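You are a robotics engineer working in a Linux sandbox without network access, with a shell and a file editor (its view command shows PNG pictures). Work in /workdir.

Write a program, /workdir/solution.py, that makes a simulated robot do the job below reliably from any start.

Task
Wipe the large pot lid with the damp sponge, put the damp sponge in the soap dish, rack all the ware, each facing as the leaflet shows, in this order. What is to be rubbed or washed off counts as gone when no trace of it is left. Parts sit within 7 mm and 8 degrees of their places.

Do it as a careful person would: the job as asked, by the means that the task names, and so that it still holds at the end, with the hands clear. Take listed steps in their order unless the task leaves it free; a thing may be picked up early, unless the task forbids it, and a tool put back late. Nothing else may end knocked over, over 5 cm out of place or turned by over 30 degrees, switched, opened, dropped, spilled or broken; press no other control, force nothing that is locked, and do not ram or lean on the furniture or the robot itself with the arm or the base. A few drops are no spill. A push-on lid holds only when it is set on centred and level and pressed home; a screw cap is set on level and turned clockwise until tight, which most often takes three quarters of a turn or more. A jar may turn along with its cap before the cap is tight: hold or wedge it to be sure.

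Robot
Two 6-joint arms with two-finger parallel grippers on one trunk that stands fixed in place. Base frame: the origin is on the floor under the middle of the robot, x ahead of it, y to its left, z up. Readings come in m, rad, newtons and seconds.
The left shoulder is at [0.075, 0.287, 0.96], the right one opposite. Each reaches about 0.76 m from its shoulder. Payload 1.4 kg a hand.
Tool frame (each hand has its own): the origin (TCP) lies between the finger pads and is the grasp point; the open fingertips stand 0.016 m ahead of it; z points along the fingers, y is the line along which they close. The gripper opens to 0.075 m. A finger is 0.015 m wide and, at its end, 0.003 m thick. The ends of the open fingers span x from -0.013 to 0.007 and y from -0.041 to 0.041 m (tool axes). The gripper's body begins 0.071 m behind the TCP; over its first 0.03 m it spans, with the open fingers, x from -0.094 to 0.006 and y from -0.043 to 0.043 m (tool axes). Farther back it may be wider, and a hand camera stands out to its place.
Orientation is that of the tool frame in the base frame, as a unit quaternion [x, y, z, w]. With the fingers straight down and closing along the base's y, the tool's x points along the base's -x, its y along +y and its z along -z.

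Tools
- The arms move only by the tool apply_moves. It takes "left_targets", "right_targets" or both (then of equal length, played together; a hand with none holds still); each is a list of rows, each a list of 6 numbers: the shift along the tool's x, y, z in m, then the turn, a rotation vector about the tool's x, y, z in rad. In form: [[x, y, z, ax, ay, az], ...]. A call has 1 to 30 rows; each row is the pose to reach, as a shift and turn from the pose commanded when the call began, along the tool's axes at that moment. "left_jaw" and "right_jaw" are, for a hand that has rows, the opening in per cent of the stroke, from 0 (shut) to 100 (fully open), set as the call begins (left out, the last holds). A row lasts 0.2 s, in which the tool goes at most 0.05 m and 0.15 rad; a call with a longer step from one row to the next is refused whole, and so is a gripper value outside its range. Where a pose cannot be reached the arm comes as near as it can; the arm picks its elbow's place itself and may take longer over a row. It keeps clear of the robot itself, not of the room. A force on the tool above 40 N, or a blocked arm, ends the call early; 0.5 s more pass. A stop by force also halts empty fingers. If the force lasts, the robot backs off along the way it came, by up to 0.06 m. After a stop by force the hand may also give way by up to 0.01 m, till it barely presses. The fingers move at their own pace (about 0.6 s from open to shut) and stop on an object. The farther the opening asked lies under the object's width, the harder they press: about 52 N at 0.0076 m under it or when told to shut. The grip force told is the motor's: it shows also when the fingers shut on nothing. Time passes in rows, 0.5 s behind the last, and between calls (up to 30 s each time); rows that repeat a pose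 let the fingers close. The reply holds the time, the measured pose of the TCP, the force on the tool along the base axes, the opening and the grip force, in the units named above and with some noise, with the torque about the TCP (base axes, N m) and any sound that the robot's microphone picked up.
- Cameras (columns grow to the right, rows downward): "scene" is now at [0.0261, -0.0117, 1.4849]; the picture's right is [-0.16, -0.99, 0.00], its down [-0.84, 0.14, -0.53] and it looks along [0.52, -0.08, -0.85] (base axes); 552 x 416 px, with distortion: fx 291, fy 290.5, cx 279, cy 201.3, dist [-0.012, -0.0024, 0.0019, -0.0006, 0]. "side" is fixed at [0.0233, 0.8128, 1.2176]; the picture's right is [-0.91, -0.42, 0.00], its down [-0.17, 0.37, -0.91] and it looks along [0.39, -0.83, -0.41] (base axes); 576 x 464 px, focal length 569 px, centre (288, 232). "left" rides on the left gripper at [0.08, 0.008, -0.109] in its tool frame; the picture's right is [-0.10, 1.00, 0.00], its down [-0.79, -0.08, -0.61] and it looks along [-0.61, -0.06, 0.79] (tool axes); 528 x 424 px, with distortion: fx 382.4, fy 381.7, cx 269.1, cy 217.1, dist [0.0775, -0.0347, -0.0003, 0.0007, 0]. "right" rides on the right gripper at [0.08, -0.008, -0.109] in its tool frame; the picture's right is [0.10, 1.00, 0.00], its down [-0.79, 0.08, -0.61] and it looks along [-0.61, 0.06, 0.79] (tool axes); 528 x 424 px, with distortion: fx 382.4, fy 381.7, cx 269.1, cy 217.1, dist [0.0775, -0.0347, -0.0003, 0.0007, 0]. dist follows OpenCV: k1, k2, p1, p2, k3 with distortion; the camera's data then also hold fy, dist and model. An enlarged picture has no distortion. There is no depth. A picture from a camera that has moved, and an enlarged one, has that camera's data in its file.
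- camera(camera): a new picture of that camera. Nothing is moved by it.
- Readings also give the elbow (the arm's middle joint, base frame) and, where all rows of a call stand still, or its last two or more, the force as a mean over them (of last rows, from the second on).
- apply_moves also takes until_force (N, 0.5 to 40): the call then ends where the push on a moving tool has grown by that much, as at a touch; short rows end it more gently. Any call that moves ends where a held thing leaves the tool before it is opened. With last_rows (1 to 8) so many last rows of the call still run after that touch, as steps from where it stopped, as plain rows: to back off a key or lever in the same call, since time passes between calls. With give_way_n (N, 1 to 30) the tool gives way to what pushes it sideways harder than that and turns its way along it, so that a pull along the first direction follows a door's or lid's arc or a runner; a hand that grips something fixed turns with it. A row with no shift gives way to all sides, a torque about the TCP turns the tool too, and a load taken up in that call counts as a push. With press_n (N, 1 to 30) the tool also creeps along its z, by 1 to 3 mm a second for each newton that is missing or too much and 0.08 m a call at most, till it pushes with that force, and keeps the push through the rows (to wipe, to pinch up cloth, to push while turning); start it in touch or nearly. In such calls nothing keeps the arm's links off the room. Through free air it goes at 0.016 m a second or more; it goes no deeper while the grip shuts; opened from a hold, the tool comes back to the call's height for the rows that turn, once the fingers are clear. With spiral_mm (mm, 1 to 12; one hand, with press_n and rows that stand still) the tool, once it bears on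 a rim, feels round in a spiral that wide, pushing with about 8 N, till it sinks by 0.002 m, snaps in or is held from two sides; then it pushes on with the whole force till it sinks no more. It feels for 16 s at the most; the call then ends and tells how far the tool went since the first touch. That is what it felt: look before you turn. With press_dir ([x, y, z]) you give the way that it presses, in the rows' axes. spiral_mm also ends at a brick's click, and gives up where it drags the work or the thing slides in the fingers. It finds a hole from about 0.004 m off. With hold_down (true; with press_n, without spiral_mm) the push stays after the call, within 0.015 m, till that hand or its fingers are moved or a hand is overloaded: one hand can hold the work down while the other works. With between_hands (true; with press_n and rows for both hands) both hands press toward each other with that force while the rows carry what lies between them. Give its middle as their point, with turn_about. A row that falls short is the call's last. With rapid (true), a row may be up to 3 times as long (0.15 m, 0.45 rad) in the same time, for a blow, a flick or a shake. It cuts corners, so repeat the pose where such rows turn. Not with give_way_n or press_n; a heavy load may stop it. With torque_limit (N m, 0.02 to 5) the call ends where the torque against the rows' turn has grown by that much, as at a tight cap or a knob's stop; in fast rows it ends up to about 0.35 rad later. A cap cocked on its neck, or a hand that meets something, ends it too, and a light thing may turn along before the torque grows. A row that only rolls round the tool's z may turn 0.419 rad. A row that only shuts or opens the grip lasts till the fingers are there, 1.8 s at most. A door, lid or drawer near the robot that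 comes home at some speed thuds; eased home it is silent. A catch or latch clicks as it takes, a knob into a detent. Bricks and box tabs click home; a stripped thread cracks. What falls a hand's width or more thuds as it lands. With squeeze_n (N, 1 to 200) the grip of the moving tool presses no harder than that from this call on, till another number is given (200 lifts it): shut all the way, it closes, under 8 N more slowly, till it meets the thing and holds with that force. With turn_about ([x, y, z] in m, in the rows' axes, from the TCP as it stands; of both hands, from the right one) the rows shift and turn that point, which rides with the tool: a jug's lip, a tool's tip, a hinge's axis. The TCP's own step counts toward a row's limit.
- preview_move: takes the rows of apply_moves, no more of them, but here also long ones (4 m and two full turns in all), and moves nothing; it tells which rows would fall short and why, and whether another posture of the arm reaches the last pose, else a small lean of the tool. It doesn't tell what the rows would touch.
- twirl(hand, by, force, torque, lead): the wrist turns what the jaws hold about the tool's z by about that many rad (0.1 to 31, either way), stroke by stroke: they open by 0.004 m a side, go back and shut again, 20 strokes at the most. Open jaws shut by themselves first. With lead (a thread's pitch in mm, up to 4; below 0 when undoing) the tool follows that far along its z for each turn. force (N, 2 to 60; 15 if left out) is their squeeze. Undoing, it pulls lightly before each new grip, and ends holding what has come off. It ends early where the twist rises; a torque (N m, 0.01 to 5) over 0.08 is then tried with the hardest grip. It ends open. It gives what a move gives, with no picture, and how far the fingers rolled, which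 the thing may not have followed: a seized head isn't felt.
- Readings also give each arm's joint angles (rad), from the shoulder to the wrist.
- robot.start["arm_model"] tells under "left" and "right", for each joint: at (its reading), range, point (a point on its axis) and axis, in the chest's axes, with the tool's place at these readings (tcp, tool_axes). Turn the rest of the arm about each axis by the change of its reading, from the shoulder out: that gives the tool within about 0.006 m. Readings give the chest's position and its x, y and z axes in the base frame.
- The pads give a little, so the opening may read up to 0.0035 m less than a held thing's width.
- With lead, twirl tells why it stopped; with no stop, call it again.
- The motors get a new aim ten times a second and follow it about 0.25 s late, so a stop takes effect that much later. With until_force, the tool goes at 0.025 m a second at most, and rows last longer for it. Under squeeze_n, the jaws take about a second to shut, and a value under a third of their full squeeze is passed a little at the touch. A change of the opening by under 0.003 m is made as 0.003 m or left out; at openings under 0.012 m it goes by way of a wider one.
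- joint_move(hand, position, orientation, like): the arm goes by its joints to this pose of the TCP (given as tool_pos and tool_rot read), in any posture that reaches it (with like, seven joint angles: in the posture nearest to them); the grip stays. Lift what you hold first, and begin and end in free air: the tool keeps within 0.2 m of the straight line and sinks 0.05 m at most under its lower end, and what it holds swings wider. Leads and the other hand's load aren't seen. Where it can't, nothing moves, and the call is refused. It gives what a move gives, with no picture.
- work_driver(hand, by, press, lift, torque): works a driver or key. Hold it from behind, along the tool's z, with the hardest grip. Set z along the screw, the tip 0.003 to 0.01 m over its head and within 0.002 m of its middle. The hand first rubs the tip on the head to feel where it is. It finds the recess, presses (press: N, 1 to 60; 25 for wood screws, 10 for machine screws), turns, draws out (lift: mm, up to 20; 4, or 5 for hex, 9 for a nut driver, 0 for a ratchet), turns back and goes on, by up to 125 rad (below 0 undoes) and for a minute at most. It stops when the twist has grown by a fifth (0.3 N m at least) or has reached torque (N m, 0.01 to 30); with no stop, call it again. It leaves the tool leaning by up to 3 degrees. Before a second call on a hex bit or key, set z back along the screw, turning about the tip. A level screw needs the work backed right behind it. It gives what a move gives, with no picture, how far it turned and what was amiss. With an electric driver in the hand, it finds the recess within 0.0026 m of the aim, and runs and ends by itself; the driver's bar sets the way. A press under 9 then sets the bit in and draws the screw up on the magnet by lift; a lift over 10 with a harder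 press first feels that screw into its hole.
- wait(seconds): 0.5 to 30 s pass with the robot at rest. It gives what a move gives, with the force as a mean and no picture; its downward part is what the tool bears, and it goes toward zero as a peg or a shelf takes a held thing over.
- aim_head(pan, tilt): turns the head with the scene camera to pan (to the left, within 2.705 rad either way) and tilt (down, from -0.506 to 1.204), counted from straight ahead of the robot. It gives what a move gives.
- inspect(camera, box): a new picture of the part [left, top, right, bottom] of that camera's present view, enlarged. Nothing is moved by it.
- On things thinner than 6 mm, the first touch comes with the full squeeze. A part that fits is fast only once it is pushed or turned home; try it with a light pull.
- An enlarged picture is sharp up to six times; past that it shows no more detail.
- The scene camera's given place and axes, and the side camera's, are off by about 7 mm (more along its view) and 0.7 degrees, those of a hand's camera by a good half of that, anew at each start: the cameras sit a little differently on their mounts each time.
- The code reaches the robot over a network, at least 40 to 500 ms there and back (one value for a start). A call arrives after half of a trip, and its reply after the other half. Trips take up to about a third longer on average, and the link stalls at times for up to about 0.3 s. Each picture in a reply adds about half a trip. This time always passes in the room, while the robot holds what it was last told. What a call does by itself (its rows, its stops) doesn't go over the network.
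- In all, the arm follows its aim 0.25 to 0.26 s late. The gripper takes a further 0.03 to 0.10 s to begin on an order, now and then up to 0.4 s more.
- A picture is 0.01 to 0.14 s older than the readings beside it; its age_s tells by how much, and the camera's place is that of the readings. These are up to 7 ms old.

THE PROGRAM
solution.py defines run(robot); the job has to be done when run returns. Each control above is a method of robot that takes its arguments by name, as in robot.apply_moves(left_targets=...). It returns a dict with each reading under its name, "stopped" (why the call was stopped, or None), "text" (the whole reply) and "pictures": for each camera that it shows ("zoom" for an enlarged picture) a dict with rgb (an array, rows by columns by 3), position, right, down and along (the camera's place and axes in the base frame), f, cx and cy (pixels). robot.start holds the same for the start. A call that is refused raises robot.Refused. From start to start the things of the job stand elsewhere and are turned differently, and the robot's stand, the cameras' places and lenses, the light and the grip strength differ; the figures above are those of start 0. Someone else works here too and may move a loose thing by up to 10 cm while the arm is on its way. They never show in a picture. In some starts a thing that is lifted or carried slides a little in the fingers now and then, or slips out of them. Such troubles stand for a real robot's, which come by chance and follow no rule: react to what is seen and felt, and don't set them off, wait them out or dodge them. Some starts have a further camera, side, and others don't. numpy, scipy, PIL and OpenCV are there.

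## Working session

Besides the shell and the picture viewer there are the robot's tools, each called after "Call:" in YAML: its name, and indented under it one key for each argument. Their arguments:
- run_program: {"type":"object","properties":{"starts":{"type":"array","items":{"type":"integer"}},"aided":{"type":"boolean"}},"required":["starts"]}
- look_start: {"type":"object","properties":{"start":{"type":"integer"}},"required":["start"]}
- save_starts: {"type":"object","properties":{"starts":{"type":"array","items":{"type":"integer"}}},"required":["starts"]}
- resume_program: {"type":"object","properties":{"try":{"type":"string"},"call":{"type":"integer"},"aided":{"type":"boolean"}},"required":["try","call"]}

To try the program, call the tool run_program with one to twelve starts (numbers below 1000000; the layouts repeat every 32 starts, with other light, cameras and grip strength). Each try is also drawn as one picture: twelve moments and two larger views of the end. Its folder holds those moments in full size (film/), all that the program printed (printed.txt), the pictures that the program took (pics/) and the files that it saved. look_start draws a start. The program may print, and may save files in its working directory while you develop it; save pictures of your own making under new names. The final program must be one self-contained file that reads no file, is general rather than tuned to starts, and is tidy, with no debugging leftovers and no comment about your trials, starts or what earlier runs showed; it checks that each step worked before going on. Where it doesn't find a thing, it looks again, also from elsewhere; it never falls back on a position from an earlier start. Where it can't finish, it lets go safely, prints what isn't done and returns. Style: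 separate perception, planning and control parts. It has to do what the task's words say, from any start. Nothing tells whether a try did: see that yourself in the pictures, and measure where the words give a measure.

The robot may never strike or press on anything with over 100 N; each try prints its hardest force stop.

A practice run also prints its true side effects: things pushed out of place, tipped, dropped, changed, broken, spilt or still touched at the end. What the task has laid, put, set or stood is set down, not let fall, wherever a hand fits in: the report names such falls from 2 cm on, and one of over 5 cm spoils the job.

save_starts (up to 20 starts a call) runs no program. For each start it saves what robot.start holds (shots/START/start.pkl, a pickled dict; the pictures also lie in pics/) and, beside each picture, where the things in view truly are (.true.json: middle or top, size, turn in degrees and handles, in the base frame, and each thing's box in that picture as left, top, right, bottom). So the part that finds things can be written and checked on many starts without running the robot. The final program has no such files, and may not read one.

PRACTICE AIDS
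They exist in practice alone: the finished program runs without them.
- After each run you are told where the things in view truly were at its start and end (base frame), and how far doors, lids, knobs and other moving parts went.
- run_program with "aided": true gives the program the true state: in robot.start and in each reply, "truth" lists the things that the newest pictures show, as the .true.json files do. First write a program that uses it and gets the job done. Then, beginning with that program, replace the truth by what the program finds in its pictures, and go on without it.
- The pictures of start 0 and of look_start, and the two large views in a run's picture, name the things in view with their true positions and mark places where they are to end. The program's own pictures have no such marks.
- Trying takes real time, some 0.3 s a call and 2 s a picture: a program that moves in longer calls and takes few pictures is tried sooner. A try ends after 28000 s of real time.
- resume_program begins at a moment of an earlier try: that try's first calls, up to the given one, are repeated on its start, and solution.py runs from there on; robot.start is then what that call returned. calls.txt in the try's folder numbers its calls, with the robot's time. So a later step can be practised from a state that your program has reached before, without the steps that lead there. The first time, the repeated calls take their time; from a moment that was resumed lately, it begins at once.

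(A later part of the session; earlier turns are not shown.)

```bash
cd /workdir && cat src/30_things.py src/40_kinematics.py
```

```text
# ======================================================================================
# Perception: the things
# ======================================================================================

def inner_edges(view, kind, at, step):
    """The edges that show within a thing's outline; on a plate those of its wall, where that faces the camera."""
    points, normals = along_loops(view, kind.lines, at, step)
    camera = at[:3, 3]
    if kind is PLATE:
        wall = Z - points * [1.0, 1.0, 0.0] * 1.05 / norm(points[:, :2])[:, None]
        seen = np.sign(camera[2] - FLANGE_Z) * ((camera - points) * wall).sum(1) > 0.15 * norm(camera - points)
    else:
        seen = camera[2] > points[:, 2]
    return points[seen], normals[seen]


def thing_edges(kind, on_table=True, step=3.0):
    """The edge model of a kind of thing, for fit_pose.  On the table a plate's foot merges with its shadow."""
    def edges(view, at):
        found = [outline(view, kind.parts[:1] if kind is PLATE and on_table else kind.parts, at, step), inner_edges(view, kind, at, step)]
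        if kind.tint == "black" and at[2, 3] > 0:
            found.append(outline(view, kind.parts[-1:], at, step / 2))
        points, normals = (np.vstack(column) for column in zip(*found))
        keep = ~view.looked_up(view.hidden, view.project(points, at)[0])
        return view.smooth, points[keep], normals[keep]
    return edges


def edge_scores(views, edges, at, shifts=np.zeros((1, 3))):
    """How well a model's edges match pictures (0 to 1) when its pose `at` is shifted by each of `shifts`."""
    sums, count = np.zeros(len(shifts)), 0
    for view in views:
        _, points, normals = edges(view, inverse(at) @ view.at)
        if len(points) >= 20:
            pick = np.linspace(0, len(points) - 1, min(len(points), 90)).astype(int)
            (nx, ny), points = normals[pick].T, carried(at, points[pick])
            grain = np.vstack([view.sample(view.grain, view.project(points + shifts[k:k + 5000, None])[0])
                               for k in range(0, len(shifts), 5000)])
            sums, count = sums + grain[..., 0] @ (nx * nx - ny * ny) + grain[..., 1] @ (2 * nx * ny), count + len(pick)
    return sums / max(count, 1)


def tints(view):
    """Masks of the colours that things have, judged against the colour of the table."""
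    tone = np.log(cv2.GaussianBlur(view.smooth, (0, 0), 1.5) + 5)
    warm = (tone[..., 0] - tone[..., 2] > 0.2) & (tone[..., 0] > np.percentile(tone[..., 0], 50))
    red, green, blue = (tone - np.median(tone[warm], axis=0)).transpose(2, 0, 1)
    masks = {"any": np.ones_like(warm), "black": np.maximum(red + 0.4, blue) < -0.6,
             "steel": (blue - red > 0.17) & (green - red < 0.35) & (green - red > -0.03),
             "green": (green - red > 0.4) & (green - blue > 0.0), "teal": (blue - red > 0.9) & (green - red > 0.55)}
    return masks | {"pink or green": masks["green"] | (red - green > 0.08) & (blue - green > 0.12)}


def sightings(view, kind, spots, tint=None):
    """The best matches (score, pose) of a kind of thing lying at one of these spots."""
    if tint is not None:
        pixels = view.project(spots + kind.height * Z)[0]
        spots = spots[view.looked_up(tint, pixels) & view.inside(pixels)]
    cells, cell_of = np.unique(np.floor(spots / 0.06), axis=0, return_inverse=True)
    matches, edges = [], thing_edges(kind)
    for cell in range(len(cells)):
        here = spots[cell_of == cell]
        for yaw in [0.0] if kind.round else degrees(-90, 84, 6):
            scores = edge_scores([view], edges, pose(None, here.mean(0)) @ spin(Z, yaw), here - here.mean(0))
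            matches.append((scores.max(), pose(None, here[scores.argmax()]) @ spin(Z, yaw)))
    found = []
    for score, at in sorted(matches, key=lambda match: -match[0]):
        if score > 0.2 and len(found) < 2 * kind.count + 2 and all(norm(at[:3, 3] - old[:3, 3]) > 0.015 for _, old in found):
            at = fit_pose([view], edges, at, at, (0.01, 0.01, 1e-4, 1e-3, 1e-3, 0.1), (3, 2, 2)).at
            found.append((edge_scores([view], edges, at)[0], at))
    return found


def best_fit(views, edges, expected, guesses, shifts, spread):
    """The pose of a model near one of the guesses, shifted by one of the shifts; or None.  The expected pose is favoured."""
    off = np.hypot(0.05 * norm(gap(guesses, expected)[:, None, 3:]), norm(shifts))
    scores = np.array([edge_scores(views, edges, at, shifts) for at in guesses]) + 0.22 * np.exp(-0.5 * (off / 0.008) ** 2)
    guess, step = np.unravel_index(scores.argmax(), scores.shape)
    at = fit_pose(views, edges, pose(None, shifts[step]) @ guesses[guess], guesses[guess], spread, (4, 3, 2, 2)).at
    score = edge_scores(views, edges, at)[0]
    TRACE("fit", views, edges, expected, at, score)
    return at if score > 0.35 else None


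def sight_lying(view, thing, reach):
    """A lying thing's pose from a close picture, if it is within `reach` of where it was; else None."""
    steps, rises = np.linspace(-2 * reach, 2 * reach, 41), np.arange(-0.008, 0.0081, 0.001 if thing.kind is PLATE else 0.004)
    guesses = thing.at @ spin(Z, np.zeros(1) if thing.kind.round else degrees(-12, 12, 3))
    at = best_fit([view], thing_edges(thing.kind), thing.at, guesses, corners(steps, steps, rises),
                  (0.005, 0.005, 0.004, 0.012, 0.012, 0.001 if thing.kind.round else 0.3))
    return at if at is not None and norm(at[:2, 3] - thing.at[:2, 3]) < reach else None


def sight_held(views, kind, in_hand):
    """The pose of a held thing in the tool frame, from views whose poses are given in that frame; or None."""
    steps, pinch = np.arange(-0.014, 0.0141, 0.001), shift(0.0, 0.0, 0.012 if kind is PLATE else 0.006)
    tilts = spin(X, degrees(-16, 16, 4) if kind is PLATE else np.zeros(1))
    guesses = (pinch @ tilts[:, None] @ spin(Y, degrees(-24, 24, 3)) @ inverse(pinch) @ in_hand).reshape(-1, 4, 4)
    shifts = corners(steps[10:-10], (0.0,), steps[10:-10]) if kind is PLATE else corners(steps, (0.0,), steps)
    return best_fit(views, thing_edges(kind, False), in_hand, guesses, shifts, (0.004, 0.001, 0.004, 0.02, 0.02, 0.01))


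def is_seated(view, seat):
    """Whether a picture shows a thing in this seat of the drainer."""
    steps = np.arange(-0.008, 0.0081, 0.002)
    at = best_fit([view], thing_edges(seat.kind, False), seat.rest, seat.rest[None], corners(steps, steps, (-0.002, 0.0, 0.002)), (0.004, 0.05))
    return (at is not None and norm(at[:3, 3] - seat.rest[:3, 3]) < 0.007
            and angle_between(at[:3, 2], seat.rest[:3, 2]) < np.radians(8))


def yellowness(view, lid, angles, glare):
    """How much yellower the middle ring of the dome is than its borders, at these angles of the lid; NaN where unseen."""
    radii = np.array([[0.026, 0.028, 0.03], [0.045, 0.048, 0.051], [0.063, 0.065, 0.067]]).ravel()
    points = carried(lid.at @ spin(Z, angles), np.c_[radii, 0 * radii, DOME_TOP - radii ** 2 / (2 * DOME_RADIUS)])
    pixels = view.project(points)[0]
    colours = view.sample(view.smooth, pixels)
    seen = view.inside(pixels) & ~view.looked_up(view.hidden, pixels) & (colours.max(-1) < glare)
    tone = np.where(seen, np.log((colours[..., 0] + 10) / (colours[..., 2] + 10)), np.nan)
    return tone.reshape(-1, 3, 3).mean(2) @ [-0.5, 1.0, -0.5]


def find_stain(view, lid):
    """The angle of the stain's middle in the lid's frame, or None if no stain stands out."""
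    angles = degrees(0, 357, 3)
    stained = np.nan_to_num(yellowness(view, lid, angles, 245)) > 0.08
    if stained.sum() < 15:
        return None
    middle = np.angle(np.exp(1j * angles[stained]).sum())
    offsets = np.angle(np.exp(1j * (angles[stained] - middle)))
    return middle + np.percentile(offsets[np.abs(offsets) < 1.9], (4, 96)).mean()


def is_clean(view, lid):
    """Whether no trace of yellow shows on the arc about the lid's x."""
    tones = yellowness(view, lid, degrees(-54, 54, 2), np.inf)
    tones = tones[np.isfinite(tones)]
    TRACE("clean", view, tones)
    return len(tones) > 12 and np.median(tones) < 0.015


def find_things(view, drainer, known):
    """The things that lie on the table around the drainer, besides those that are known."""
    spots = drainer[:3, 3] + corners(np.arange(-0.4, 0.2, 0.0025), np.arange(-0.66, 0.66, 0.0025), (0.0,))
    spots = spots[DRAINER_SOLIDS[0].moved(drainer).distance(spots) > 0.02]
    colours = tints(view)
    matches = [(score - 0.15 * (kind is PLATE), Thing(kind, at)) for kind in set(missing_from(known))
               for score, at in sightings(view, kind, spots, colours[kind.tint]) if score > 0.48]
    things = list(known)
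    for _, thing in sorted(matches, key=lambda match: -match[0]):
        if view.shows(thing.parts) > 0.55 and thing.kind in missing_from(things) and not any(overlap(thing, old) for old in things):
            things.append(thing)
    return things[len(known):]


def overlap(a, b):
    """Whether two things cannot both be there; the sponge may lie on anything."""
    reach = sum(thing.kind.radius * (1.0 if thing.kind.round else 0.55) for thing in (a, b))
    return not (a.seat or b.seat or SPONGE in (a.kind, b.kind)) and norm(a.at[:2, 3] - b.at[:2, 3]) < 0.7 * reach


def table_front(view, drainer):
    """The x of the table's front edge, from a whole scene picture."""
    xs = drainer[0, 3] - np.arange(0.16, 0.48, 0.002)
    grid = np.stack(np.meshgrid(xs, drainer[1, 3] + np.arange(-0.5, 0.5, 0.01), [0.0], indexing="ij"), -1)[:, :, 0]
    red = np.percentile(view.sample(view.smooth, view.project(grid)[0])[..., 0], 70, axis=1)
    return xs[np.argmax(np.append(red[:-1], 0.0) < 0.7 * np.median(red[:50]))] + 0.01


# ======================================================================================
# Kinematics and calibration
# ======================================================================================

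UPPER_ARM, FOREARM, ELBOW_BEND = 0.264, np.hypot(0.245, 0.06), np.arctan2(0.06, 0.245)
SHOULDER_OUT, WRIST_LINK, WRIST_TO_TOOL = 0.02, 0.074, np.array([0.0441, 0.0, 0.1663])
JOINTS = [0, 1, 3, 4, 5, 6]  # the readings hold one more joint, which never moves
LIMITS = np.array([[-1.9, 1.9], [-1.0, 2.05], [0.035, 2.9], [-1.535, 1.535], [0.035, 3.1], [-2.059, 2.059]])
SIDE = {"left": -1.0, "right": 1.0}
TOOL_AT_ZERO = pose(np.array([[0.0, 0.0, 1.0], [0.0, 1.0, 0.0], [-1.0, 0.0, 0.0]]))


def arm_root(hand):
    """The point of the first joint's axis at shoulder height, in the base frame."""
    return np.array([0.06, -0.3 * SIDE[hand], 0.96])


def arm_frames(hand, q):
    """Shoulder and elbow points, and the frames of the wrist link and the tool, in the base frame."""
    side = SIDE[hand]
    plane = pose(None, arm_root(hand)) @ spin(Z, side * q[..., 0]) @ shift(SHOULDER_OUT, 0.0, 0.0)
    elbow = plane @ spin(Y, q[..., 1]) @ shift(0.0, 0.0, UPPER_ARM)
    wrist = elbow @ spin(Y, q[..., 2] - np.pi / 2) @ shift(0.245, 0.0, 0.06) @ spin(Y, q[..., 3])
    tool = (wrist @ shift(WRIST_LINK, 0.0, 0.0) @ spin(Z, side * (np.pi / 2 - q[..., 4])) @ spin(X, side * q[..., 5])
            @ TOOL_AT_ZERO @ pose(None, WRIST_TO_TOOL))
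    return plane[..., :3, 3], elbow[..., :3, 3], wrist, tool


def forward(hand, q):
    return arm_frames(hand, np.asarray(q, float))[3]


def backward(hand, T):
    """Joint angles (elbow up) for tool poses in the base frame, and the reach to spare (m)."""
    side, x, z = SIDE[hand], T[..., :3, 0], T[..., :3, 2]
    wrist = T[..., :3, 3] - T[..., :3, :3] @ WRIST_TO_TOOL - arm_root(hand)
    yaw = np.arctan2(wrist[..., 1], wrist[..., 0])
    c, s = np.cos(yaw), np.sin(yaw)
    aside = np.arcsin(np.clip(z[..., 1] * c - z[..., 0] * s, -1, 1))
    pitch = np.arctan2(-z[..., 2], z[..., 0] * c + z[..., 1] * s)
    out = np.hypot(wrist[..., 0], wrist[..., 1]) - SHOULDER_OUT - WRIST_LINK * np.cos(pitch)
    up = wrist[..., 2] + WRIST_LINK * np.sin(pitch)
    span = np.hypot(out, up)
    bend = np.arccos(np.clip((span ** 2 - UPPER_ARM ** 2 - FOREARM ** 2) / (2 * UPPER_ARM * FOREARM), -1, 1))
    shoulder = np.arctan2(out, up) - np.arctan2(FOREARM * np.sin(bend), UPPER_ARM + FOREARM * np.cos(bend))
    nod = (pitch - shoulder - bend - ELBOW_BEND + 1.5 * np.pi) % (2 * np.pi) - np.pi
    unrolled = -np.stack([np.sin(pitch) * c, np.sin(pitch) * s, np.cos(pitch)], -1)
    roll = np.arctan2((np.cross(unrolled, x) * z).sum(-1), (unrolled * x).sum(-1))
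    q = np.stack([side * yaw, shoulder, bend + ELBOW_BEND, nod, np.pi / 2 - side * aside, side * roll], -1)
    return q, UPPER_ARM + FOREARM - span


def gravity_loads(q):
    """Rough torques of the arm's own weight on its joints (N m)."""
    pitch = q[..., 1] + q[..., 2] + q[..., 3] - np.pi / 2
    wrist = (0.78 + 0.54 * np.sin(q[..., 4])) * np.cos(pitch)
    elbow = wrist + 17.7 * FOREARM * np.sin(q[..., 1] + q[..., 2] - ELBOW_BEND)
    none = np.zeros_like(pitch)
    return np.stack([none, elbow + 29.4 * UPPER_ARM * np.sin(q[..., 1]), elbow, wrist,
                     0.54 * np.cos(q[..., 4]) * np.sin(pitch), none], -1)


class Calibration:
    """Where an arm truly is for given joint readings, learnt from what its camera sights.

    Unknowns: the pose of the arm's foot, joint offsets, joint sag and the camera's mount.
    """

    SPREAD = np.r_[[0.01] * 3, [0.02] * 3, [0.03] * 6, 1e-6, 0.001, 0.002, 0.006, 0.02, 1e-6, [0.005] * 3, [0.008] * 3]
    USUAL = np.r_[np.zeros(12), 0.0, 0.0005, 0.001, 0.006, 0.02, 0.0, np.zeros(6)]
    PLAY = np.diag([0.0008] * 3 + [0.003] * 3) ** 2

    def __init__(self, hand, base, mount):
        self.hand, self.base, self.nominal_mount = hand, base, mount
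        self.values = self.USUAL.copy()
        self.sightings, self.mount_fit = [], None

    def foot(self, values=None):
        """The transform from the base frame to the world, as this arm stands in it."""
        values = self.values if values is None else values
        root = pose(None, arm_root(self.hand))
        return self.base @ nudged(root, values[:6]) @ inverse(root)

    def mount(self, values=None):
        return nudged(self.nominal_mount, (self.values if values is None else values)[18:])

    def true_joints(self, q, values=None):
        values = self.values if values is None else values
        return q + values[6:12] + values[12:18] * gravity_loads(q)

    def tool(self, q, values=None):
        """The tool's pose in the world for joint readings."""
        return self.foot(values) @ forward(self.hand, self.true_joints(np.asarray(q, float), values))

    def joints(self, T):
        """Joint readings for tool poses in the world, and the reach to spare (m)."""
        true, spare = backward(self.hand, inverse(self.foot()) @ T)
        q = 2 * true - self.true_joints(true)
        return q + true - self.true_joints(q), spare

    def add(self, q, fit, drainer):
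        """Learn from the camera's pose as fitted in the drainer's frame."""
        turn = np.kron(np.eye(2), drainer[:3, :3])
        covariance = turn @ np.linalg.inv(fit.information + np.eye(6)) @ turn.T + self.PLAY
        self.sightings.append((q, drainer @ fit.at, np.linalg.cholesky(np.linalg.inv(covariance)).T))
        self.solve()

    def residuals(self, values):
        """Weighted misses: six for each sighting, then those of the mount and of the usual values."""
        out = []
        if self.sightings:
            q, seen, weights = (np.array(column) for column in zip(*self.sightings))
            out.append((weights @ gap(self.tool(q, values) @ self.mount(values), seen)[..., None]).ravel())
        if self.mount_fit:
            covariance = np.linalg.inv(self.mount_fit.information + np.eye(6)) + np.diag([0.0003] * 3 + [0.001] * 3) ** 2
            out.append(np.linalg.cholesky(np.linalg.inv(covariance)).T @ gap(self.mount(values), self.mount_fit.at))
        return np.concatenate(out + [(values - self.USUAL) / self.SPREAD])

    def solve(self):
        """Least squares in which sightings that disagree with the rest count less."""
        count = 6 * len(self.sightings)
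        for round_ in range(4):
            now = self.residuals(self.values)
            slopes = np.array([self.residuals(self.values + step) - now for step in np.diag(self.SPREAD * 1e-3)]).T * 1e3
            trust = np.ones(len(now))
            if round_:
                trust[:count] = np.repeat(1 / np.maximum(norm(now[:count].reshape(-1, 6)) / 4, 1), 6)
            self.values = self.values - np.linalg.lstsq(slopes * trust[:, None], now * trust, rcond=None)[0] * self.SPREAD
```

```bash
cd /workdir && cat src/50_planning.py src/60_grasps.py
```

```text
# ======================================================================================
# Planning: clearance, reach and routes
# ======================================================================================

LINK_RADIUS, FAR = 0.036, 0.05


def clearance(points, solids):
    """The least distance of each set of points (..., n, 3) from the solids, up to FAR."""
    sets = points.reshape((-1,) + points.shape[-2:])
    low, high, least = sets.min(1), sets.max(1), np.full(len(sets), FAR + LINK_RADIUS)
    for solid in solids:
        hull = solid.hull()
        near = norm(np.maximum(np.maximum(hull.min(0) - high, low - hull.max(0)), 0.0)) < least
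        if near.any():
            least[near] = np.minimum(least[near], solid.distance(sets[near]).min(1))
    return least.reshape(points.shape[:-2])


def off_segment(points, a, b):
    """The least distance of each set of points from its segment."""
    a, along = a[..., None, :], (b - a)[..., None, :]
    share = np.clip(((points - a) * along).sum(-1) / (along ** 2).sum(-1), 0.0, 1.0)
    return norm(points - a - share[..., None] * along).min(-1)


def link(a, b):
    axis = np.cross(Z, b - a)
    return Solid(pose(matrix(axis / max(norm(axis), 1e-9) * angle_between(Z, b - a)), (a + b) / 2),
                 (LINK_RADIUS, norm(b - a) / 2 + LINK_RADIUS))


def robot_solids(base):
    """The robot's deck, the feet of its arms and its mast."""
    solids = [block((-0.4, 0.16), (-0.46, 0.46), (0.0, 0.865)), drum(0.05, 0.8, 1.6)]
    return [s.moved(base) for s in solids + [drum(0.055, 0.8, 1.0, arm_root(hand)[:2]) for hand in HANDS]]


def arm_solids(calibration, q, opening):
    shoulder, elbow, wrist, tool = arm_frames(calibration.hand, calibration.true_joints(q))
    solids = [link(shoulder, elbow), link(elbow, wrist[:3, 3]), link(wrist[:3, 3], tool[:3, 3] - tool[:3, :3] @ WRIST_TO_TOOL)]
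    hand = [block((-0.096, 0.006), (-0.043, 0.043), (-0.09, -0.058)), block((-0.096, -0.013), (-0.032, 0.032), (-0.2, -0.09)),
            block((-0.013, 0.105), (-0.022, 0.022), (-0.14, -0.104))]
    for (front, _, _), (back, x, thickness) in zip(FINGER_SECTIONS[::2], FINGER_SECTIONS[2::2]):
        hand.append(block((x, 0.007), (-opening / 2 - thickness, opening / 2 + thickness), (back, front)))
    return [s.moved(calibration.foot()) for s in solids + [s.moved(tool) for s in hand]]


class Planner:
    """Reach, clearance and routes for one arm among given solids; mishaps are tool poses at which something failed."""

    def __init__(self, calibration, solids, mishaps=()):
        self.calibration, self.solids, self.mishaps = calibration, solids, mishaps
        self.random = np.random.default_rng(0)

    def ease(self, T):
        """How far tool poses lie within the arm's limits (rad; below zero is out of reach)."""
        q, spare = self.calibration.joints(T)
        bend = np.sign(spare) * np.sqrt(15.0 * np.abs(spare)) - 0.2
        wrist = np.pi / 2 - 0.12 - np.abs(q[..., 4] - np.pi / 2)
        return np.minimum(np.minimum(q - LIMITS[:, 0], LIMITS[:, 1] - q).min(-1) - 0.02, np.minimum(bend, wrist))

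    def room_at(self, q, body):
        """The clearance of the arm and of `body` (points in the tool frame) at joint readings."""
        shoulder, elbow, wrist, tool = arm_frames(self.calibration.hand, self.calibration.true_joints(q))
        foot, wrist, points = self.calibration.foot(), wrist[..., :3, 3], carried(tool, body)
        knuckle = tool[..., :3, 3] - tool[..., :3, :3] @ WRIST_TO_TOOL
        spine = np.stack([wrist + share * (elbow - wrist) for share in (0.0, 0.15, 0.3, 0.5)]
                         + [knuckle, (wrist + knuckle) / 2], -2)
        front = points[..., body[:, 2] > -0.15, :]
        own = np.minimum(off_segment(front, shoulder, elbow) - 0.06, off_segment(front, elbow, wrist) - 0.04)
        return np.minimum.reduce([clearance(carried(foot, points), self.solids), np.where(own < 0, own, FAR),
                                  clearance(carried(foot, spine), self.solids) - LINK_RADIUS])

    def room(self, T, body):
        return self.room_at(self.calibration.joints(T)[0], body)

    def route(self, start, goal, body):
        """Corner points in joint space of a short way that keeps its distance."""
        ends = np.array([start, goal])
        margins = np.minimum(self.room_at(ends, body), 0.03)
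        tools = self.calibration.tool(ends)
        lifted = [[q for q, T in zip(self.calibration.joints(raised)[0], raised) if self.ease(T) > 0] + [end]
                  for end, tool in zip(ends, tools)
                  for raised in [np.array([shift(0.0, 0.0, up) @ tool @ shift(0.0, 0.0, -back)
                                           for up in (0.03, 0.07, 0.12) for back in (0.0, 0.05)])]]
        for count, spread in ((1, 0.0), (40, 0.25), (80, 0.45), (160, 0.7), (300, 0.9)):
            first, last = (np.array(qs)[self.random.integers(len(qs), size=count)] if spread else end[None]
                           for qs, end in zip(lifted, ends))
            middle = (first + last) / 2 + spread * self.random.normal(size=(count, 6)) * [0.5, 0.7, 0.7, 1, 1, 1]
            middle = np.clip(middle, [-1.8, -0.6, 0.5, -1.5, 0.2, -2.0], LIMITS[:, 1] - [0.1, 0.1, 0.3, 0.04, 0.17, 0.05])
            ways = np.stack(np.broadcast_arrays(start, first, middle if spread else (first + last) / 2, last, goal), 1)
            for way in ways[np.argsort(norm(np.diff(ways, axis=1)).sum(1))]:
                qs = np.vstack([start, subdivided(self.calibration.hand, way, 0.02, 0.08)])
                moved = np.r_[0.0, np.cumsum(norm(np.diff(self.calibration.tool(qs)[:, :3, 3], axis=0)))]
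                needed = np.minimum(np.minimum(margins[0] + 0.15 * moved, margins[1] + 0.15 * (moved[-1] - moved)), 0.03) - 0.004
                if all((self.room_at(qs[part], body) > needed[part]).all() for part in (np.s_[::4], np.s_[:])):
                    return way
        raise Trouble("no clear way for the arm")


def subdivided(hand, way, length, angle):
    """Joint readings along a way (its start left out) in steps of at most this length and angle."""
    out = []
    for a, b in zip(way, way[1:]):
        probe = forward(hand, np.linspace(a, b, 9))
        steps = gap(probe[1:], probe[:-1]) * 8
        count = max(norm(steps[:, :3]).max() / length, norm(steps[:, 3:]).max() / angle, np.abs(b - a).max() / angle)
        out += list(np.linspace(a, b, int(np.ceil(count)) + 1)[1:])
    return np.array(out or [way[-1]])


def viewpoints(planner, aims, margin):
    """Tool poses, within reach and clear by the margin, from which the hand's camera looks down at one of the aims."""
    n, draw = 4000, planner.random.uniform
    tools = tool_pose(np.zeros(3), draw(-1.6, 1.6, n), draw(-0.5, 0.9, n), draw(-1.9, 1.9, n))
    cameras = tools @ planner.calibration.mount()
    sight = cameras[:, :3, 2] - 0.25 * cameras[:, :3, 1]
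    tools[:, :3, 3] = planner.random.choice(aims, n) - sight * draw(0.2, 0.36, (n, 1)) - cameras[:, :3, 3]
    tools = tools[(sight[:, 2] < -0.5) & (planner.ease(tools) > 0.05)]
    return tools[planner.room(tools, hand_points(STROKE)) > margin] if len(tools) else tools


def loftiest(planner, tools):
    """The one of these tool poses that has the camera highest, with little roll of the wrist."""
    heights = (tools @ planner.calibration.mount())[:, 2, 3]
    return tools[np.argmax(heights - 0.05 * np.abs(planner.calibration.joints(tools)[0][:, 5]))]


def looking_pose(planner, drainer, visited):
    """A tool pose with a good view of the drainer, in a posture unlike those visited."""
    aims = carried(drainer, corners(np.linspace(-0.06, 0.03, 8), np.linspace(-0.06, 0.1, 12), (0.04,)))
    tools = viewpoints(planner, aims, 0.045 if len(visited) < 2 else 0.035)
    if not len(tools):
        raise Trouble("there is no place from which to look at the drainer")
    if not visited:
        return loftiest(planner, tools)
    return tools[norm((planner.calibration.joints(tools)[0][:, None] - visited) * [3, 2, 1.5, 1, 1, 0.6]).min(1).argmax()]


# ======================================================================================
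# Planning: grasps and the ways into the seats
# ======================================================================================

LOOK_BACK, NEAR_BACK, LOOK_HEIGHT, LIFT = 0.11, 0.04, 0.105, 0.06


@dataclass
class Handling:
    """How a kind of thing is taken; grasps and holds are tool poses in the thing's frame."""
    grasps: np.ndarray  # as the fingers shut
    holds: np.ndarray  # once the thing hangs in them
    costs: np.ndarray
    jaw: float  # the opening on the way in
    widths: tuple  # the openings that tell that it is held
    release: float  # the opening that lets it go
    squeeze: float
    bite: float = 0.0  # the least opening at which the first touch is deep enough


def from_above(height, leans, best, *rest):
    """Grasps that pinch a thing's axis at this height, with the hand leaning by these degrees."""
    grasps = tool_pose(height * Z, 0.0, np.radians(leans)) @ shift(0.0, 0.0, -0.006)
    return Handling(grasps, grasps, np.abs(np.array(leans) - best) / 90, *rest)


def by_flange():
    """A plate is pinched by its flange from the side; as it is lifted it lines up with the fingers."""
    tips, rolls = shift(0.0, 0.0, -FINGER_TIP), np.tile([-np.pi / 2, np.pi / 2], 3)
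    slopes = np.repeat(np.radians([27, 30, 33]), 2)
    return Handling(tool_pose((-0.0575, 0.0, 0.0117), 0.0, np.pi / 2 - slopes, rolls) @ tips,
                    tool_pose((-0.064, 0.0, FLANGE_Z), 0.0, np.pi / 2, rolls) @ tips,
                    np.repeat([0.0, 0.35, 1.0], 2), 0.016, (0.0008, 0.009), 0.012, 50.0, 0.0053)


LEANS = range(-20, 61, 10)
BY_KNOB = from_above(0.031, (-39, -35, -30, -25, 0, 20, 35, 45, 52, 58), -35, 0.06, (0.024, 0.034), 0.046, 50.0)
HANDLING = {SPONGE: from_above(0.02, range(-20, 41, 10), 0, STROKE, (0.015, 0.06), 0.064, 10.0),
            LARGE_LID: BY_KNOB, SMALL_LID: BY_KNOB, PLATE: by_flange(),
            TUMBLER: from_above(0.064, LEANS, 15, STROKE, (0.043, 0.057), 0.062, 40.0),
            BOWL: from_above(0.021, LEANS, 15, STROKE, (0.052, 0.066), 0.069, 40.0),
            CADDY: from_above(0.072, LEANS, 15, STROKE, (0.047, 0.06), 0.066, 40.0)}


def spins_of(kind):
    """The turns about its own axis that leave a thing as it is."""
    return spin(Z, degrees(0, 355, 7.5 if kind.round else 180))


def ways_to_take(grasps):
    """For each grasp the tool poses from which to look, halfway, near, at the thing, and lifted."""
    back = grasps @ shift(0.0, 0.0, -LOOK_BACK)
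    lowest = carried(back, hand_points(0.03))[..., 2].min(-1)
    look, near = shift(0.0, 0.0, np.maximum(LOOK_HEIGHT - lowest, 0.0)) @ back, grasps @ shift(0.0, 0.0, -NEAR_BACK)
    return np.stack([look, (look + near) / 2, near, grasps, shift(0.0, 0.0, LIFT) @ grasps], -3)


def ways_to_stand(seat, holds):
    """Tool poses (hovering, lined up, seated, withdrawn) that stand a held thing on a seat, and their costs."""
    if seat.kind is PLATE:
        pinch = holds @ shift(0.0, 0.0, FINGER_TIP)
        tilt = np.c_[np.zeros((len(holds), 3)), np.cross(Z, pinch[:, :3, 2]) * np.radians(28)]
        holds = nudged(pinch, tilt) @ shift(0.0, 0.0, -FINGER_TIP)
    seated, above = seat.at @ holds[:, None], seat.ridge - seat.at[2, 3]
    ways = [shift(0.0, 0.0, above + 0.04) @ seated, shift(0.0, 0.0, above + 0.015) @ seated, seated, seated @ shift(0.0, 0.0, -0.06)]
    return np.stack(ways, 2), 0.0


def ways_to_ring(seat, holds):
    """The same for the cutlery cup: tipped toward the hand, it dips the low edge of its foot into the ring and slides home.

    Where the reach is short, it goes all the way down tipped, and rights itself.
    """
    outward = (holds[:, None, :3, 2] - holds[:, None, :3, 0]) * [1, 1, 0]
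    outward, last = outward / norm(outward)[..., None], degrees(0, 12, 6)

    def tipped(angles, out, up):
        rise = np.outer(up + seat.kind.radius * np.sin(angles), Z)
        return seat.at @ pose(matrix(np.cross(outward, Z) * angles[:, None]), out * outward + rise) @ holds[:, None]

    first, above, seated = np.full(len(last), np.radians(13)), seat.ridge - seat.at[2, 3], tipped(last, 0.0, 0.0)
    ways = [tipped(first, 0.005, above + 0.04), tipped(first, 0.005, above + 0.012), tipped(first, 0.005, above - 0.008),
            tipped(first, -0.008, above - 0.011), tipped((first + last) / 2, -0.004, above - 0.02), seated, seated @ shift(0.0, 0.0, -0.06)]
    return np.stack(ways, 2), 6 * last


def ways_to_slot(seat, holds):
    """The same for a lid or plate: its rim dips between the wires, it is put upright, and it goes down.

    Where the reach is short, it leans in the slot; a plate also turns in the fingers, so the hand may lean more.
    """
    flange = seat.at @ shift(0.0, 0.0, FLANGE_Z if seat.kind is PLATE else 0.0)
    middle, rear = flange[:3, 3], flange[:3, 2] * (1 if seat.kind is PLATE else -1)
    leans = degrees(3, 33, 5) if seat.kind is PLATE else degrees(3, 9, 3)
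    play, axis = np.minimum(leans, 0.06 if seat.kind is PLATE else np.inf), np.cross(rear, Z)
    foot, pinch = pose(None, middle - seat.kind.radius * Z), shift(0.0, 0.0, 0.012)
    leaning = foot @ spin(axis, play) @ inverse(foot) @ seat.at @ holds[:, None] @ pinch
    seated = nudged(leaning, np.outer(leans - play, np.r_[0, 0, 0, axis])) @ inverse(pinch)
    rim = carried(seated @ inverse(holds[:, None]) @ inverse(seat.at) @ flange, circle(seat.kind.radius, 0.0, 96))
    tip = np.take_along_axis(rim, rim[..., 2].argmin(-1)[..., None, None], -2)[..., 0, :]
    across = (middle - tip) @ rear - 0.006
    dipped = pose(None, across[..., None] * rear + (WIRE_Z - 0.009 - tip[..., 2:]) * Z) @ seated
    ways = [shift(0.0, 0.0, 0.055) @ dipped, shift(0.0, 0.0, 0.025) @ dipped, dipped,
            shift(0.0, 0.0, WIRE_Z - 0.011 - foot[2, 3]) @ seated, seated, seated @ shift(0.0, 0.0, -0.05)]
    return np.stack(ways, 2), 2.5 * (leans - leans[0])


def merits(planner, ways, opening):
    """How good each way is, up to 3, by reach, clearance and past failures; minus infinity where it cannot be gone."""
    ease = planner.ease(ways).min(-1)
    room = np.full(ease.shape, -1.0)
    room[ease > 0] = planner.room(ways[ease > 0], hand_points(opening)).min(-1)
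    failures = sum((norm(((ways - T) * [0.04, 0.04, 0.04, 1.0]).reshape(ways.shape[:-2] + (16,))) < 0.012).any(-1) for T in planner.mishaps)
    return np.where(room > 0.002, np.minimum(ease / 0.3, 1.0) + 2 * np.minimum(room / 0.018, 1.0) - 0.6 * failures, -np.inf)


def ways_to_seat(planner, seat, holds):
    """For each hold, the merit and the tool poses of the best way to bring the thing to its seat."""
    if seat.any_way_round:
        scores, ways = ways_to_seat(planner, replace(seat, any_way_round=False), spins_of(seat.kind) @ holds[0])
        return np.full(len(holds), scores.max()), [ways[scores.argmax()]] * len(holds)
    ways, costs = {WIRE_Z: ways_to_slot, RING_TOP: ways_to_ring}.get(seat.ridge, ways_to_stand)(seat, holds)
    scores = merits(planner, ways, HANDLING[seat.kind].release) - costs
    return scores.max(1), ways[np.arange(len(holds)), scores.argmax(1)]
```

```bash
cd /workdir && cat src/65_strategy.py src/70_control.py
```

```text
# ======================================================================================
# Planning: which hand moves what, and in which order
# ======================================================================================

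GOOD = 1.2  # the merit from which a plan is taken without looking further


class Site:
    """What is where on the table, and how the arms stand to it."""

    def __init__(self, base, calibrations):
        self.base, self.calibrations = base, calibrations
        self.drainer, self.front, self.things, self.stain_seen, self.mishaps = None, None, [], False, []

    def loose(self, kind):
        return [thing for thing in self.things if thing.kind is kind and thing.seat is None]

    def the(self, kind):
        if not self.loose(kind):
            raise Trouble(f"the {kind.name} is not in sight")
        return self.loose(kind)[0]

    def obstacles(self, but=(), more=()):
        """The solids on the table, without some things and with others that are not there yet."""
        x = self.drainer[0, 3]
        return ([block((x + 0.17, 1.3), (-0.9, 0.35), (0.0, 0.3))] + [solid.moved(self.drainer) for solid in DRAINER_SOLIDS]
                + [solid for thing in self.things + list(more) if thing not in but for solid in thing.solids])

    def planner(self, hand, but=(), more=()):
        if self.drainer is None:
            solids = [block((0.1, 1.2), (-1.0, 1.0), (-0.1, 0.1))]
        else:
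            solids = [block((self.front - 0.02, 1.3), (-1.0, 1.0), (-0.1, -SKIM))] + self.obstacles(but, more)
        return Planner(self.calibrations[hand], robot_solids(self.base) + solids, self.mishaps)

    def free_spots(self, thing, step, but=(), more=()):
        """Poses on the table where a thing would stand clear, the nearest to it first."""
        (x, y, _), radius = self.drainer[:3, 3], thing.kind.radius
        spots = corners(np.arange(self.front + 0.75 * radius, x + 0.1, step), y + np.arange(-0.52, 0.53, step), (0.0,))
        rings = np.vstack([circle(radius, 0.006, 24), circle(radius / 2, 0.006, 8)])
        spots = spots[clearance(spots[:, None] + rings, self.obstacles((thing, *but), more)) > 0.013]
        return pose(None, spots[np.argsort(norm(spots - thing.at[:3, 3]))])


@dataclass
class Move:
    """A hand, its grasp on a thing, how the thing then hangs in it (both in the thing's frame), and where it goes."""
    merit: float
    hand: str
    thing: Thing
    grasp: np.ndarray
    hold: np.ndarray
    seat: Seat = None


def both(first, second):
    """The merit of two steps, mostly that of the worse."""
    return 0.6 * np.minimum(first, second) + 0.2 * (first + second)


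def best_of(moves):
    return max((move for move in moves if move and move.merit > -np.inf), key=lambda move: move.merit, default=None)


def seat_on_table(kind, at):
    return Seat(kind, at, 0.07 if kind is PLATE else 0.0, kind.round)


def prospects(site, thing, places, seat, more=()):
    """For each pose at which a thing might lie, the best move that takes it from there to a seat, or None."""
    handling, spins, found = HANDLING[thing.kind], spins_of(thing.kind), [None] * len(places)
    for hand in HANDS:
        planner = site.planner(hand, (thing,), more)
        for grasp, hold, cost in zip(handling.grasps, handling.holds, handling.costs):
            turns = spins[(planner.ease(places[:, None] @ spins @ grasp) > 0).any(0)]
            seating = ways_to_seat(planner, seat, turns @ hold)[0] if len(turns) else np.zeros(0)
            turns, seating = turns[seating > -np.inf], seating[seating > -np.inf]
            if len(turns):
                scores = both(merits(planner, ways_to_take(places[:, None] @ turns @ grasp), handling.jaw), seating) - cost
                found = [best_of([old, Move(row.max(), hand, thing, turns[row.argmax()] @ grasp, turns[row.argmax()] @ hold, seat)])
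                         for old, row in zip(found, scores)]
    return found


def direct_move(site, thing, seat):
    return prospects(site, thing, thing.at[None], seat)[0]


def plan_moves(site, things, seat):
    """The moves that bring one of these things to a seat: one, or two by way of a free spot; none if there is no way."""
    direct = best_of(direct_move(site, thing, seat) for thing in things)
    plans = [[direct]] if direct else []
    for thing in things:
        if plans and worth(plans[-1]) > GOOD:
            break
        places = site.free_spots(thing, 0.04)
        if not thing.kind.round:
            places = (places[:, None] @ spin(Z, degrees(0, 135, 45))).reshape(-1, 4, 4)
        ahead = [(move, at) for move, at in zip(prospects(site, thing, places, seat), places) if move]
        for second, at in sorted(ahead, key=lambda found: -found[0].merit)[:16:2]:
            first = direct_move(site, thing, seat_on_table(thing.kind, at))
            if first:
                plans = sorted(plans + [[first, second]], key=worth)
                if first.merit > min(second.merit, 2.0):
                    break
    return max(plans, key=worth, default=[])


def worth(moves):
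    return min(move.merit for move in moves) - 0.4 * (len(moves) - 1)


def access(site, seat, more=()):
    """How well any hand can get at a seat, from -2 (not at all) up to GOOD."""
    handling, best = HANDLING[seat.kind], -2.0
    for hand in HANDS:
        planner = site.planner(hand, more=more)
        for k in np.argsort(handling.costs):
            best = max(best, ways_to_seat(planner, seat, handling.holds[k:k + 1])[0][0] - handling.costs[k])
            if best > GOOD:
                return GOOD
    return best


def next_moves(site, seats):
    """The moves for the first of these seats that can be filled well, and without barring the way to another."""
    plans = []
    for seat in seats:
        moves = plan_moves(site, site.loose(seat.kind), seat)
        if moves:
            filled = [Thing(seat.kind, seat.at)]
            harms = [access(site, other) - after for other in seats if other is not seat
                     for after in [access(site, other, filled)] if after < GOOD]
            if worth(moves) > GOOD and max(harms, default=0.0) < 0.25:
                return moves
            plans.append((worth(moves) - 3 * max(harms, default=0.0), moves))
    return max(plans, key=lambda plan: plan[0], default=(0.0, []))[1]


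# ----- wiping

WIPE_ARC, WIPE_SWING, WIPE_SLOPE = np.radians(20), np.radians(23), np.radians(14)


@dataclass
class WipePlan:
    """Where the lid is to lie, with x toward the wiping hand; how that holds the sponge, and the other the knob."""
    merit: float
    wiper: str
    holder: str
    at: np.ndarray
    hold: np.ndarray
    knob_grasp: np.ndarray

    def stroke(self, angles, height):
        return shift(0.0, 0.0, height) @ self.at @ sponge_on_dome(angles, WIPE_SLOPE) @ self.hold

    def aside(self, distance):
        """Where the wiping hand waits."""
        return self.stroke(0.0, 0.06) @ shift(0.0, 0.0, -distance)

    def on_knob(self, angles):
        return self.at @ spin(Z, angles) @ self.knob_grasp


def wipe_plan(site, wiper, holder, hold, places, costs):
    """The best plan to wipe the lid at one of these poses with this hold on the sponge, or None."""
    moved = site.loose(LARGE_LID) + site.loose(SPONGE)
    wiping, holding = site.planner(wiper, moved), site.planner(holder, moved)
    grasps, swings = spin(Z, degrees(150, 210, 15)) @ BY_KNOB.grasps[1], np.array([-WIPE_SWING, 0.0, WIPE_SWING])
    local = WipePlan(0.0, wiper, holder, np.eye(4), hold, grasps[:, None])
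    strokes = np.concatenate([local.stroke(np.array([-WIPE_ARC, 0.0, WIPE_ARC]), 0.0), [local.aside(0.04)]])
    ways = places[:, None, None] @ np.concatenate([ways_to_take(grasps)[:, :-1], local.on_knob(swings)], 1)
    near = (wiping.ease(places[:, None] @ strokes).min(-1) > 0) & (holding.ease(ways).min(-1).max(-1) > 0)
    held = merits(holding, ways[near], BY_KNOB.jaw) - [0.3, 0.1, 0.0, 0.1, 0.3]
    scores = both(merits(wiping, places[near, None] @ strokes, 0.04), held.max(-1, initial=-np.inf)) - costs[near]
    for k in np.argsort(-scores)[:np.isfinite(scores).sum()]:
        plan = WipePlan(scores[k], wiper, holder, places[near][k], hold, grasps[held[k].argmax()])
        other = [solid for q in holding.calibration.joints(plan.on_knob(swings))[0] for solid in arm_solids(holding.calibration, q, 0.046)]
        if Planner(wiping.calibration, other).room(plan.at @ strokes, hand_points(0.04)).min() > 0.018:
            return plan
    return None


def covers(at, sponge):
    """Whether the large lid, laid at this pose, would come too near the sponge."""
    return clearance(carried(at, np.vstack([circle(r, 0.006) for r in (0.04, LARGE_LID.radius)])), sponge.solids) < 0.01


def plan_wipe(site):
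    """Where and how to wipe; it costs merit if the lid has to be moved for it, or the sponge."""
    lid, sponge = site.the(LARGE_LID), site.the(SPONGE)
    spots = np.concatenate([[shift(*lid.at[:2, 3], 0.0)], site.free_spots(lid, 0.02, (sponge,))])
    costs, headings = 0.3 * (np.arange(len(spots)) > 0) + 0.6 * covers(spots, sponge), spin(Z, degrees(0, 345, 15))
    places, costs = (spots[:, None] @ headings).reshape(-1, 4, 4), np.repeat(costs, len(headings))
    holds = HANDLING[SPONGE].grasps[[5, 6, 4]]
    plan = best_of(wipe_plan(site, wiper, holder, hold, places, costs + 0.4 * k)
                   for wiper, holder in (HANDS, HANDS[::-1]) for k, hold in enumerate(holds))
    if plan is None:
        raise Trouble("there is no room for both hands at the lid")
    return plan


def move_aside(site, sponge, plan):
    """A move that takes the sponge out of the lid's way, to where it can be taken again."""
    lid, moves = Thing(LARGE_LID, plan.at), []
    for spot in site.free_spots(sponge, 0.03, more=(lid,))[:24]:
        for at in spot @ spin(Z, degrees(0, 135, 45)):
            onward = prospects(site, sponge, at[None], seat_on_dome(lid, heading(plan.at)), (lid,))[0]
            move = onward and direct_move(site, sponge, seat_on_table(SPONGE, at))
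            if move:
                moves.append(replace(move, merit=both(move.merit, onward.merit)))
        if moves and best_of(moves).merit > 2.0:
            break
    return best_of(moves)


def grip_for_wiping(site, sponge, plan):
    """The move by which the wiping hand takes the sponge, where it lies, in its hold for wiping; or None."""
    grasps = spins_of(SPONGE) @ plan.hold
    scores = merits(site.planner(plan.wiper, (sponge,)), ways_to_take(sponge.at @ grasps), STROKE)
    return best_of(Move(score, plan.wiper, sponge, grasp, grasp) for score, grasp in zip(scores, grasps))


# ======================================================================================
# Control: one arm
# ======================================================================================

class Arm:
    """One arm's readings and moves.  Poses are true poses of the tool in the world."""

    FRICTION = np.array([0.0005, 0.004, 0.0, 0.01, 0.007, 0.008])  # how far each joint trails its command

    def __init__(self, robot, hand, base):
        self.robot, self.hand = robot, hand
        self.note(robot.start)
        mount = inverse(forward(hand, self.q)) @ View(robot.start["pictures"][hand]).told
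        self.calibration = Calibration(hand, base, mount)
        self.aim, self.command, self.lead, self.trim = self.q, self.q, np.zeros(6), np.zeros(6)
        self.jaw, self.adrift = STROKE, False
        self.held, self.in_hand = None, None  # a thing, and its pose in the tool frame

    def note(self, reply):
        self.q = np.array(reply[f"{self.hand}_joint angles"])[JOINTS]
        self.opening, self.force = reply[f"{self.hand}_opening"], np.array(reply[f"{self.hand}_wrist_force"])
        self.stopped, self.fell_short = reply.get("stopped"), "out of reach" in reply.get("text", "")

    @property
    def at(self):
        return self.calibration.tool(self.q)

    @property
    def miss(self):
        return norm(gap(forward(self.hand, self.aim), forward(self.hand, self.q))[:3])

    def play(self, qs, jaw=None, **options):
        """Run through joint readings, a row for each, with the joints' friction made up for."""
        self.jaw = self.jaw if jaw is None else float(np.clip(jaw, 0.0, STROKE))
        commands = [self.command]
        for q in qs:
            self.lead = np.clip(self.lead + 3 * (q - self.aim), -self.FRICTION, self.FRICTION)
            self.aim = q
            commands.append(q + self.lead + self.trim)
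        for first in range(0, len(qs), 30):
            tools = forward(self.hand, commands[first:first + 31])
            relative = inverse(tools[0]) @ tools[1:]
            rows = np.c_[relative[:, :3, 3], rotvec(relative[:, :3, :3])].tolist()
            self.note(self.robot.apply_moves(**{f"{self.hand}_targets": rows, f"{self.hand}_jaw": 100 * self.jaw / STROKE}, **options))
            self.command, self.adrift = commands[first + len(rows)], self.adrift or self.fell_short
            if self.stopped:
                way = np.vstack([np.linspace(a, b, 30) for a, b in zip(commands[first:first + 30], commands[first + 1:])])
                self.command = way[norm(forward(self.hand, way)[:, :3, 3] - forward(self.hand, self.q)[:3, 3]).argmin()]
                self.aim, self.adrift = self.command - self.lead - self.trim, True
                return False
        return True

    def anchor(self):
        """After a stop the commanded pose is known only roughly; in free air, set it afresh."""
        if self.adrift:
            T = forward(self.hand, self.q)
            try:
                self.note(self.robot.joint_move(hand=self.hand, position=T[:3, 3].tolist(), like=np.insert(self.q, 2, 0.0).tolist(),
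                                                orientation=Rotation.from_matrix(T[:3, :3]).as_quat().tolist()))
            except self.robot.Refused:
                return
            self.aim = self.command = backward(self.hand, T)[0]
            self.lead, self.trim, self.adrift = np.zeros(6), np.zeros(6), False

    def settle(self, tolerance=0.001, tries=4):
        """Correct the command until the tool is at its aim."""
        for _ in range(tries):
            miss = gap(forward(self.hand, self.aim), forward(self.hand, self.q))
            if norm(miss[:3]) < tolerance and norm(miss[3:]) < 10 * tolerance:
                return
            short = np.clip(self.aim - self.q, -0.05, 0.05)
            self.trim = self.trim + 0.7 * short
            self.lead = np.clip(self.lead + [0.0, 0.5, 0.0, 1.0, 1.0, 1.0] * short, -self.FRICTION, self.FRICTION)
            self.play([self.aim])

    def follow(self, poses, speed=0.06, jaw=None, **options):
        """Move on straight lines through poses, at about this speed (m/s); tells whether it got there."""
        last, qs = self.calibration.tool(self.aim), []
        for T in poses:
            step = gap(T, last)
            count = int(np.ceil(max(norm(step[:3]), 0.2 * norm(step[3:]), 1e-4) / (0.2 * speed)))
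            qs += list(self.calibration.joints(between(last, T, count))[0])
            last = T
        return self.play(subdivided(self.hand, [self.aim] + qs, 0.035, 0.11), jaw, **options)

    def feel(self, T, force=8.0):
        """Move to a pose unless something is in the way; gives the distance that is left."""
        left = norm(gap(T, self.at)[:3])
        for _ in range(3):
            before, arrived = left, self.follow([T], 0.025, until_force=force)
            left = norm(gap(T, self.at)[:3])
            if arrived or left < 0.005 or left > before - 0.004:
                break
        return left

    def travel(self, way, jaw=None):
        """Go along a planned way, slowly at both ends."""
        qs = subdivided(self.hand, np.vstack([self.aim, way[1:]]), 0.033, 0.11)
        ends = np.vstack([self.aim, qs])
        rows = np.vstack([(ends[0] + ends[1]) / 2, qs[:-1], (ends[-2] + ends[-1]) / 2, qs[-1], qs[-1]])
        if not self.play(rows, jaw) or self.miss > 0.035:
            raise Trouble(f"the {self.hand} arm was stopped on its way")

    def grip(self, opening, squeeze=None):
        self.play([self.aim], opening, **({} if squeeze is None else {"squeeze_n": squeeze}))

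    def look(self):
        """A picture from the hand's camera, with the hand masked out."""
        view = View(self.robot.camera(camera=self.hand)["pictures"][self.hand])
        view.hide(hand_parts(self.opening), self.calibration.mount(), 4 if self.calibration.mount_fit else 12)
        view.at = self.at @ self.calibration.mount()
        return view
```

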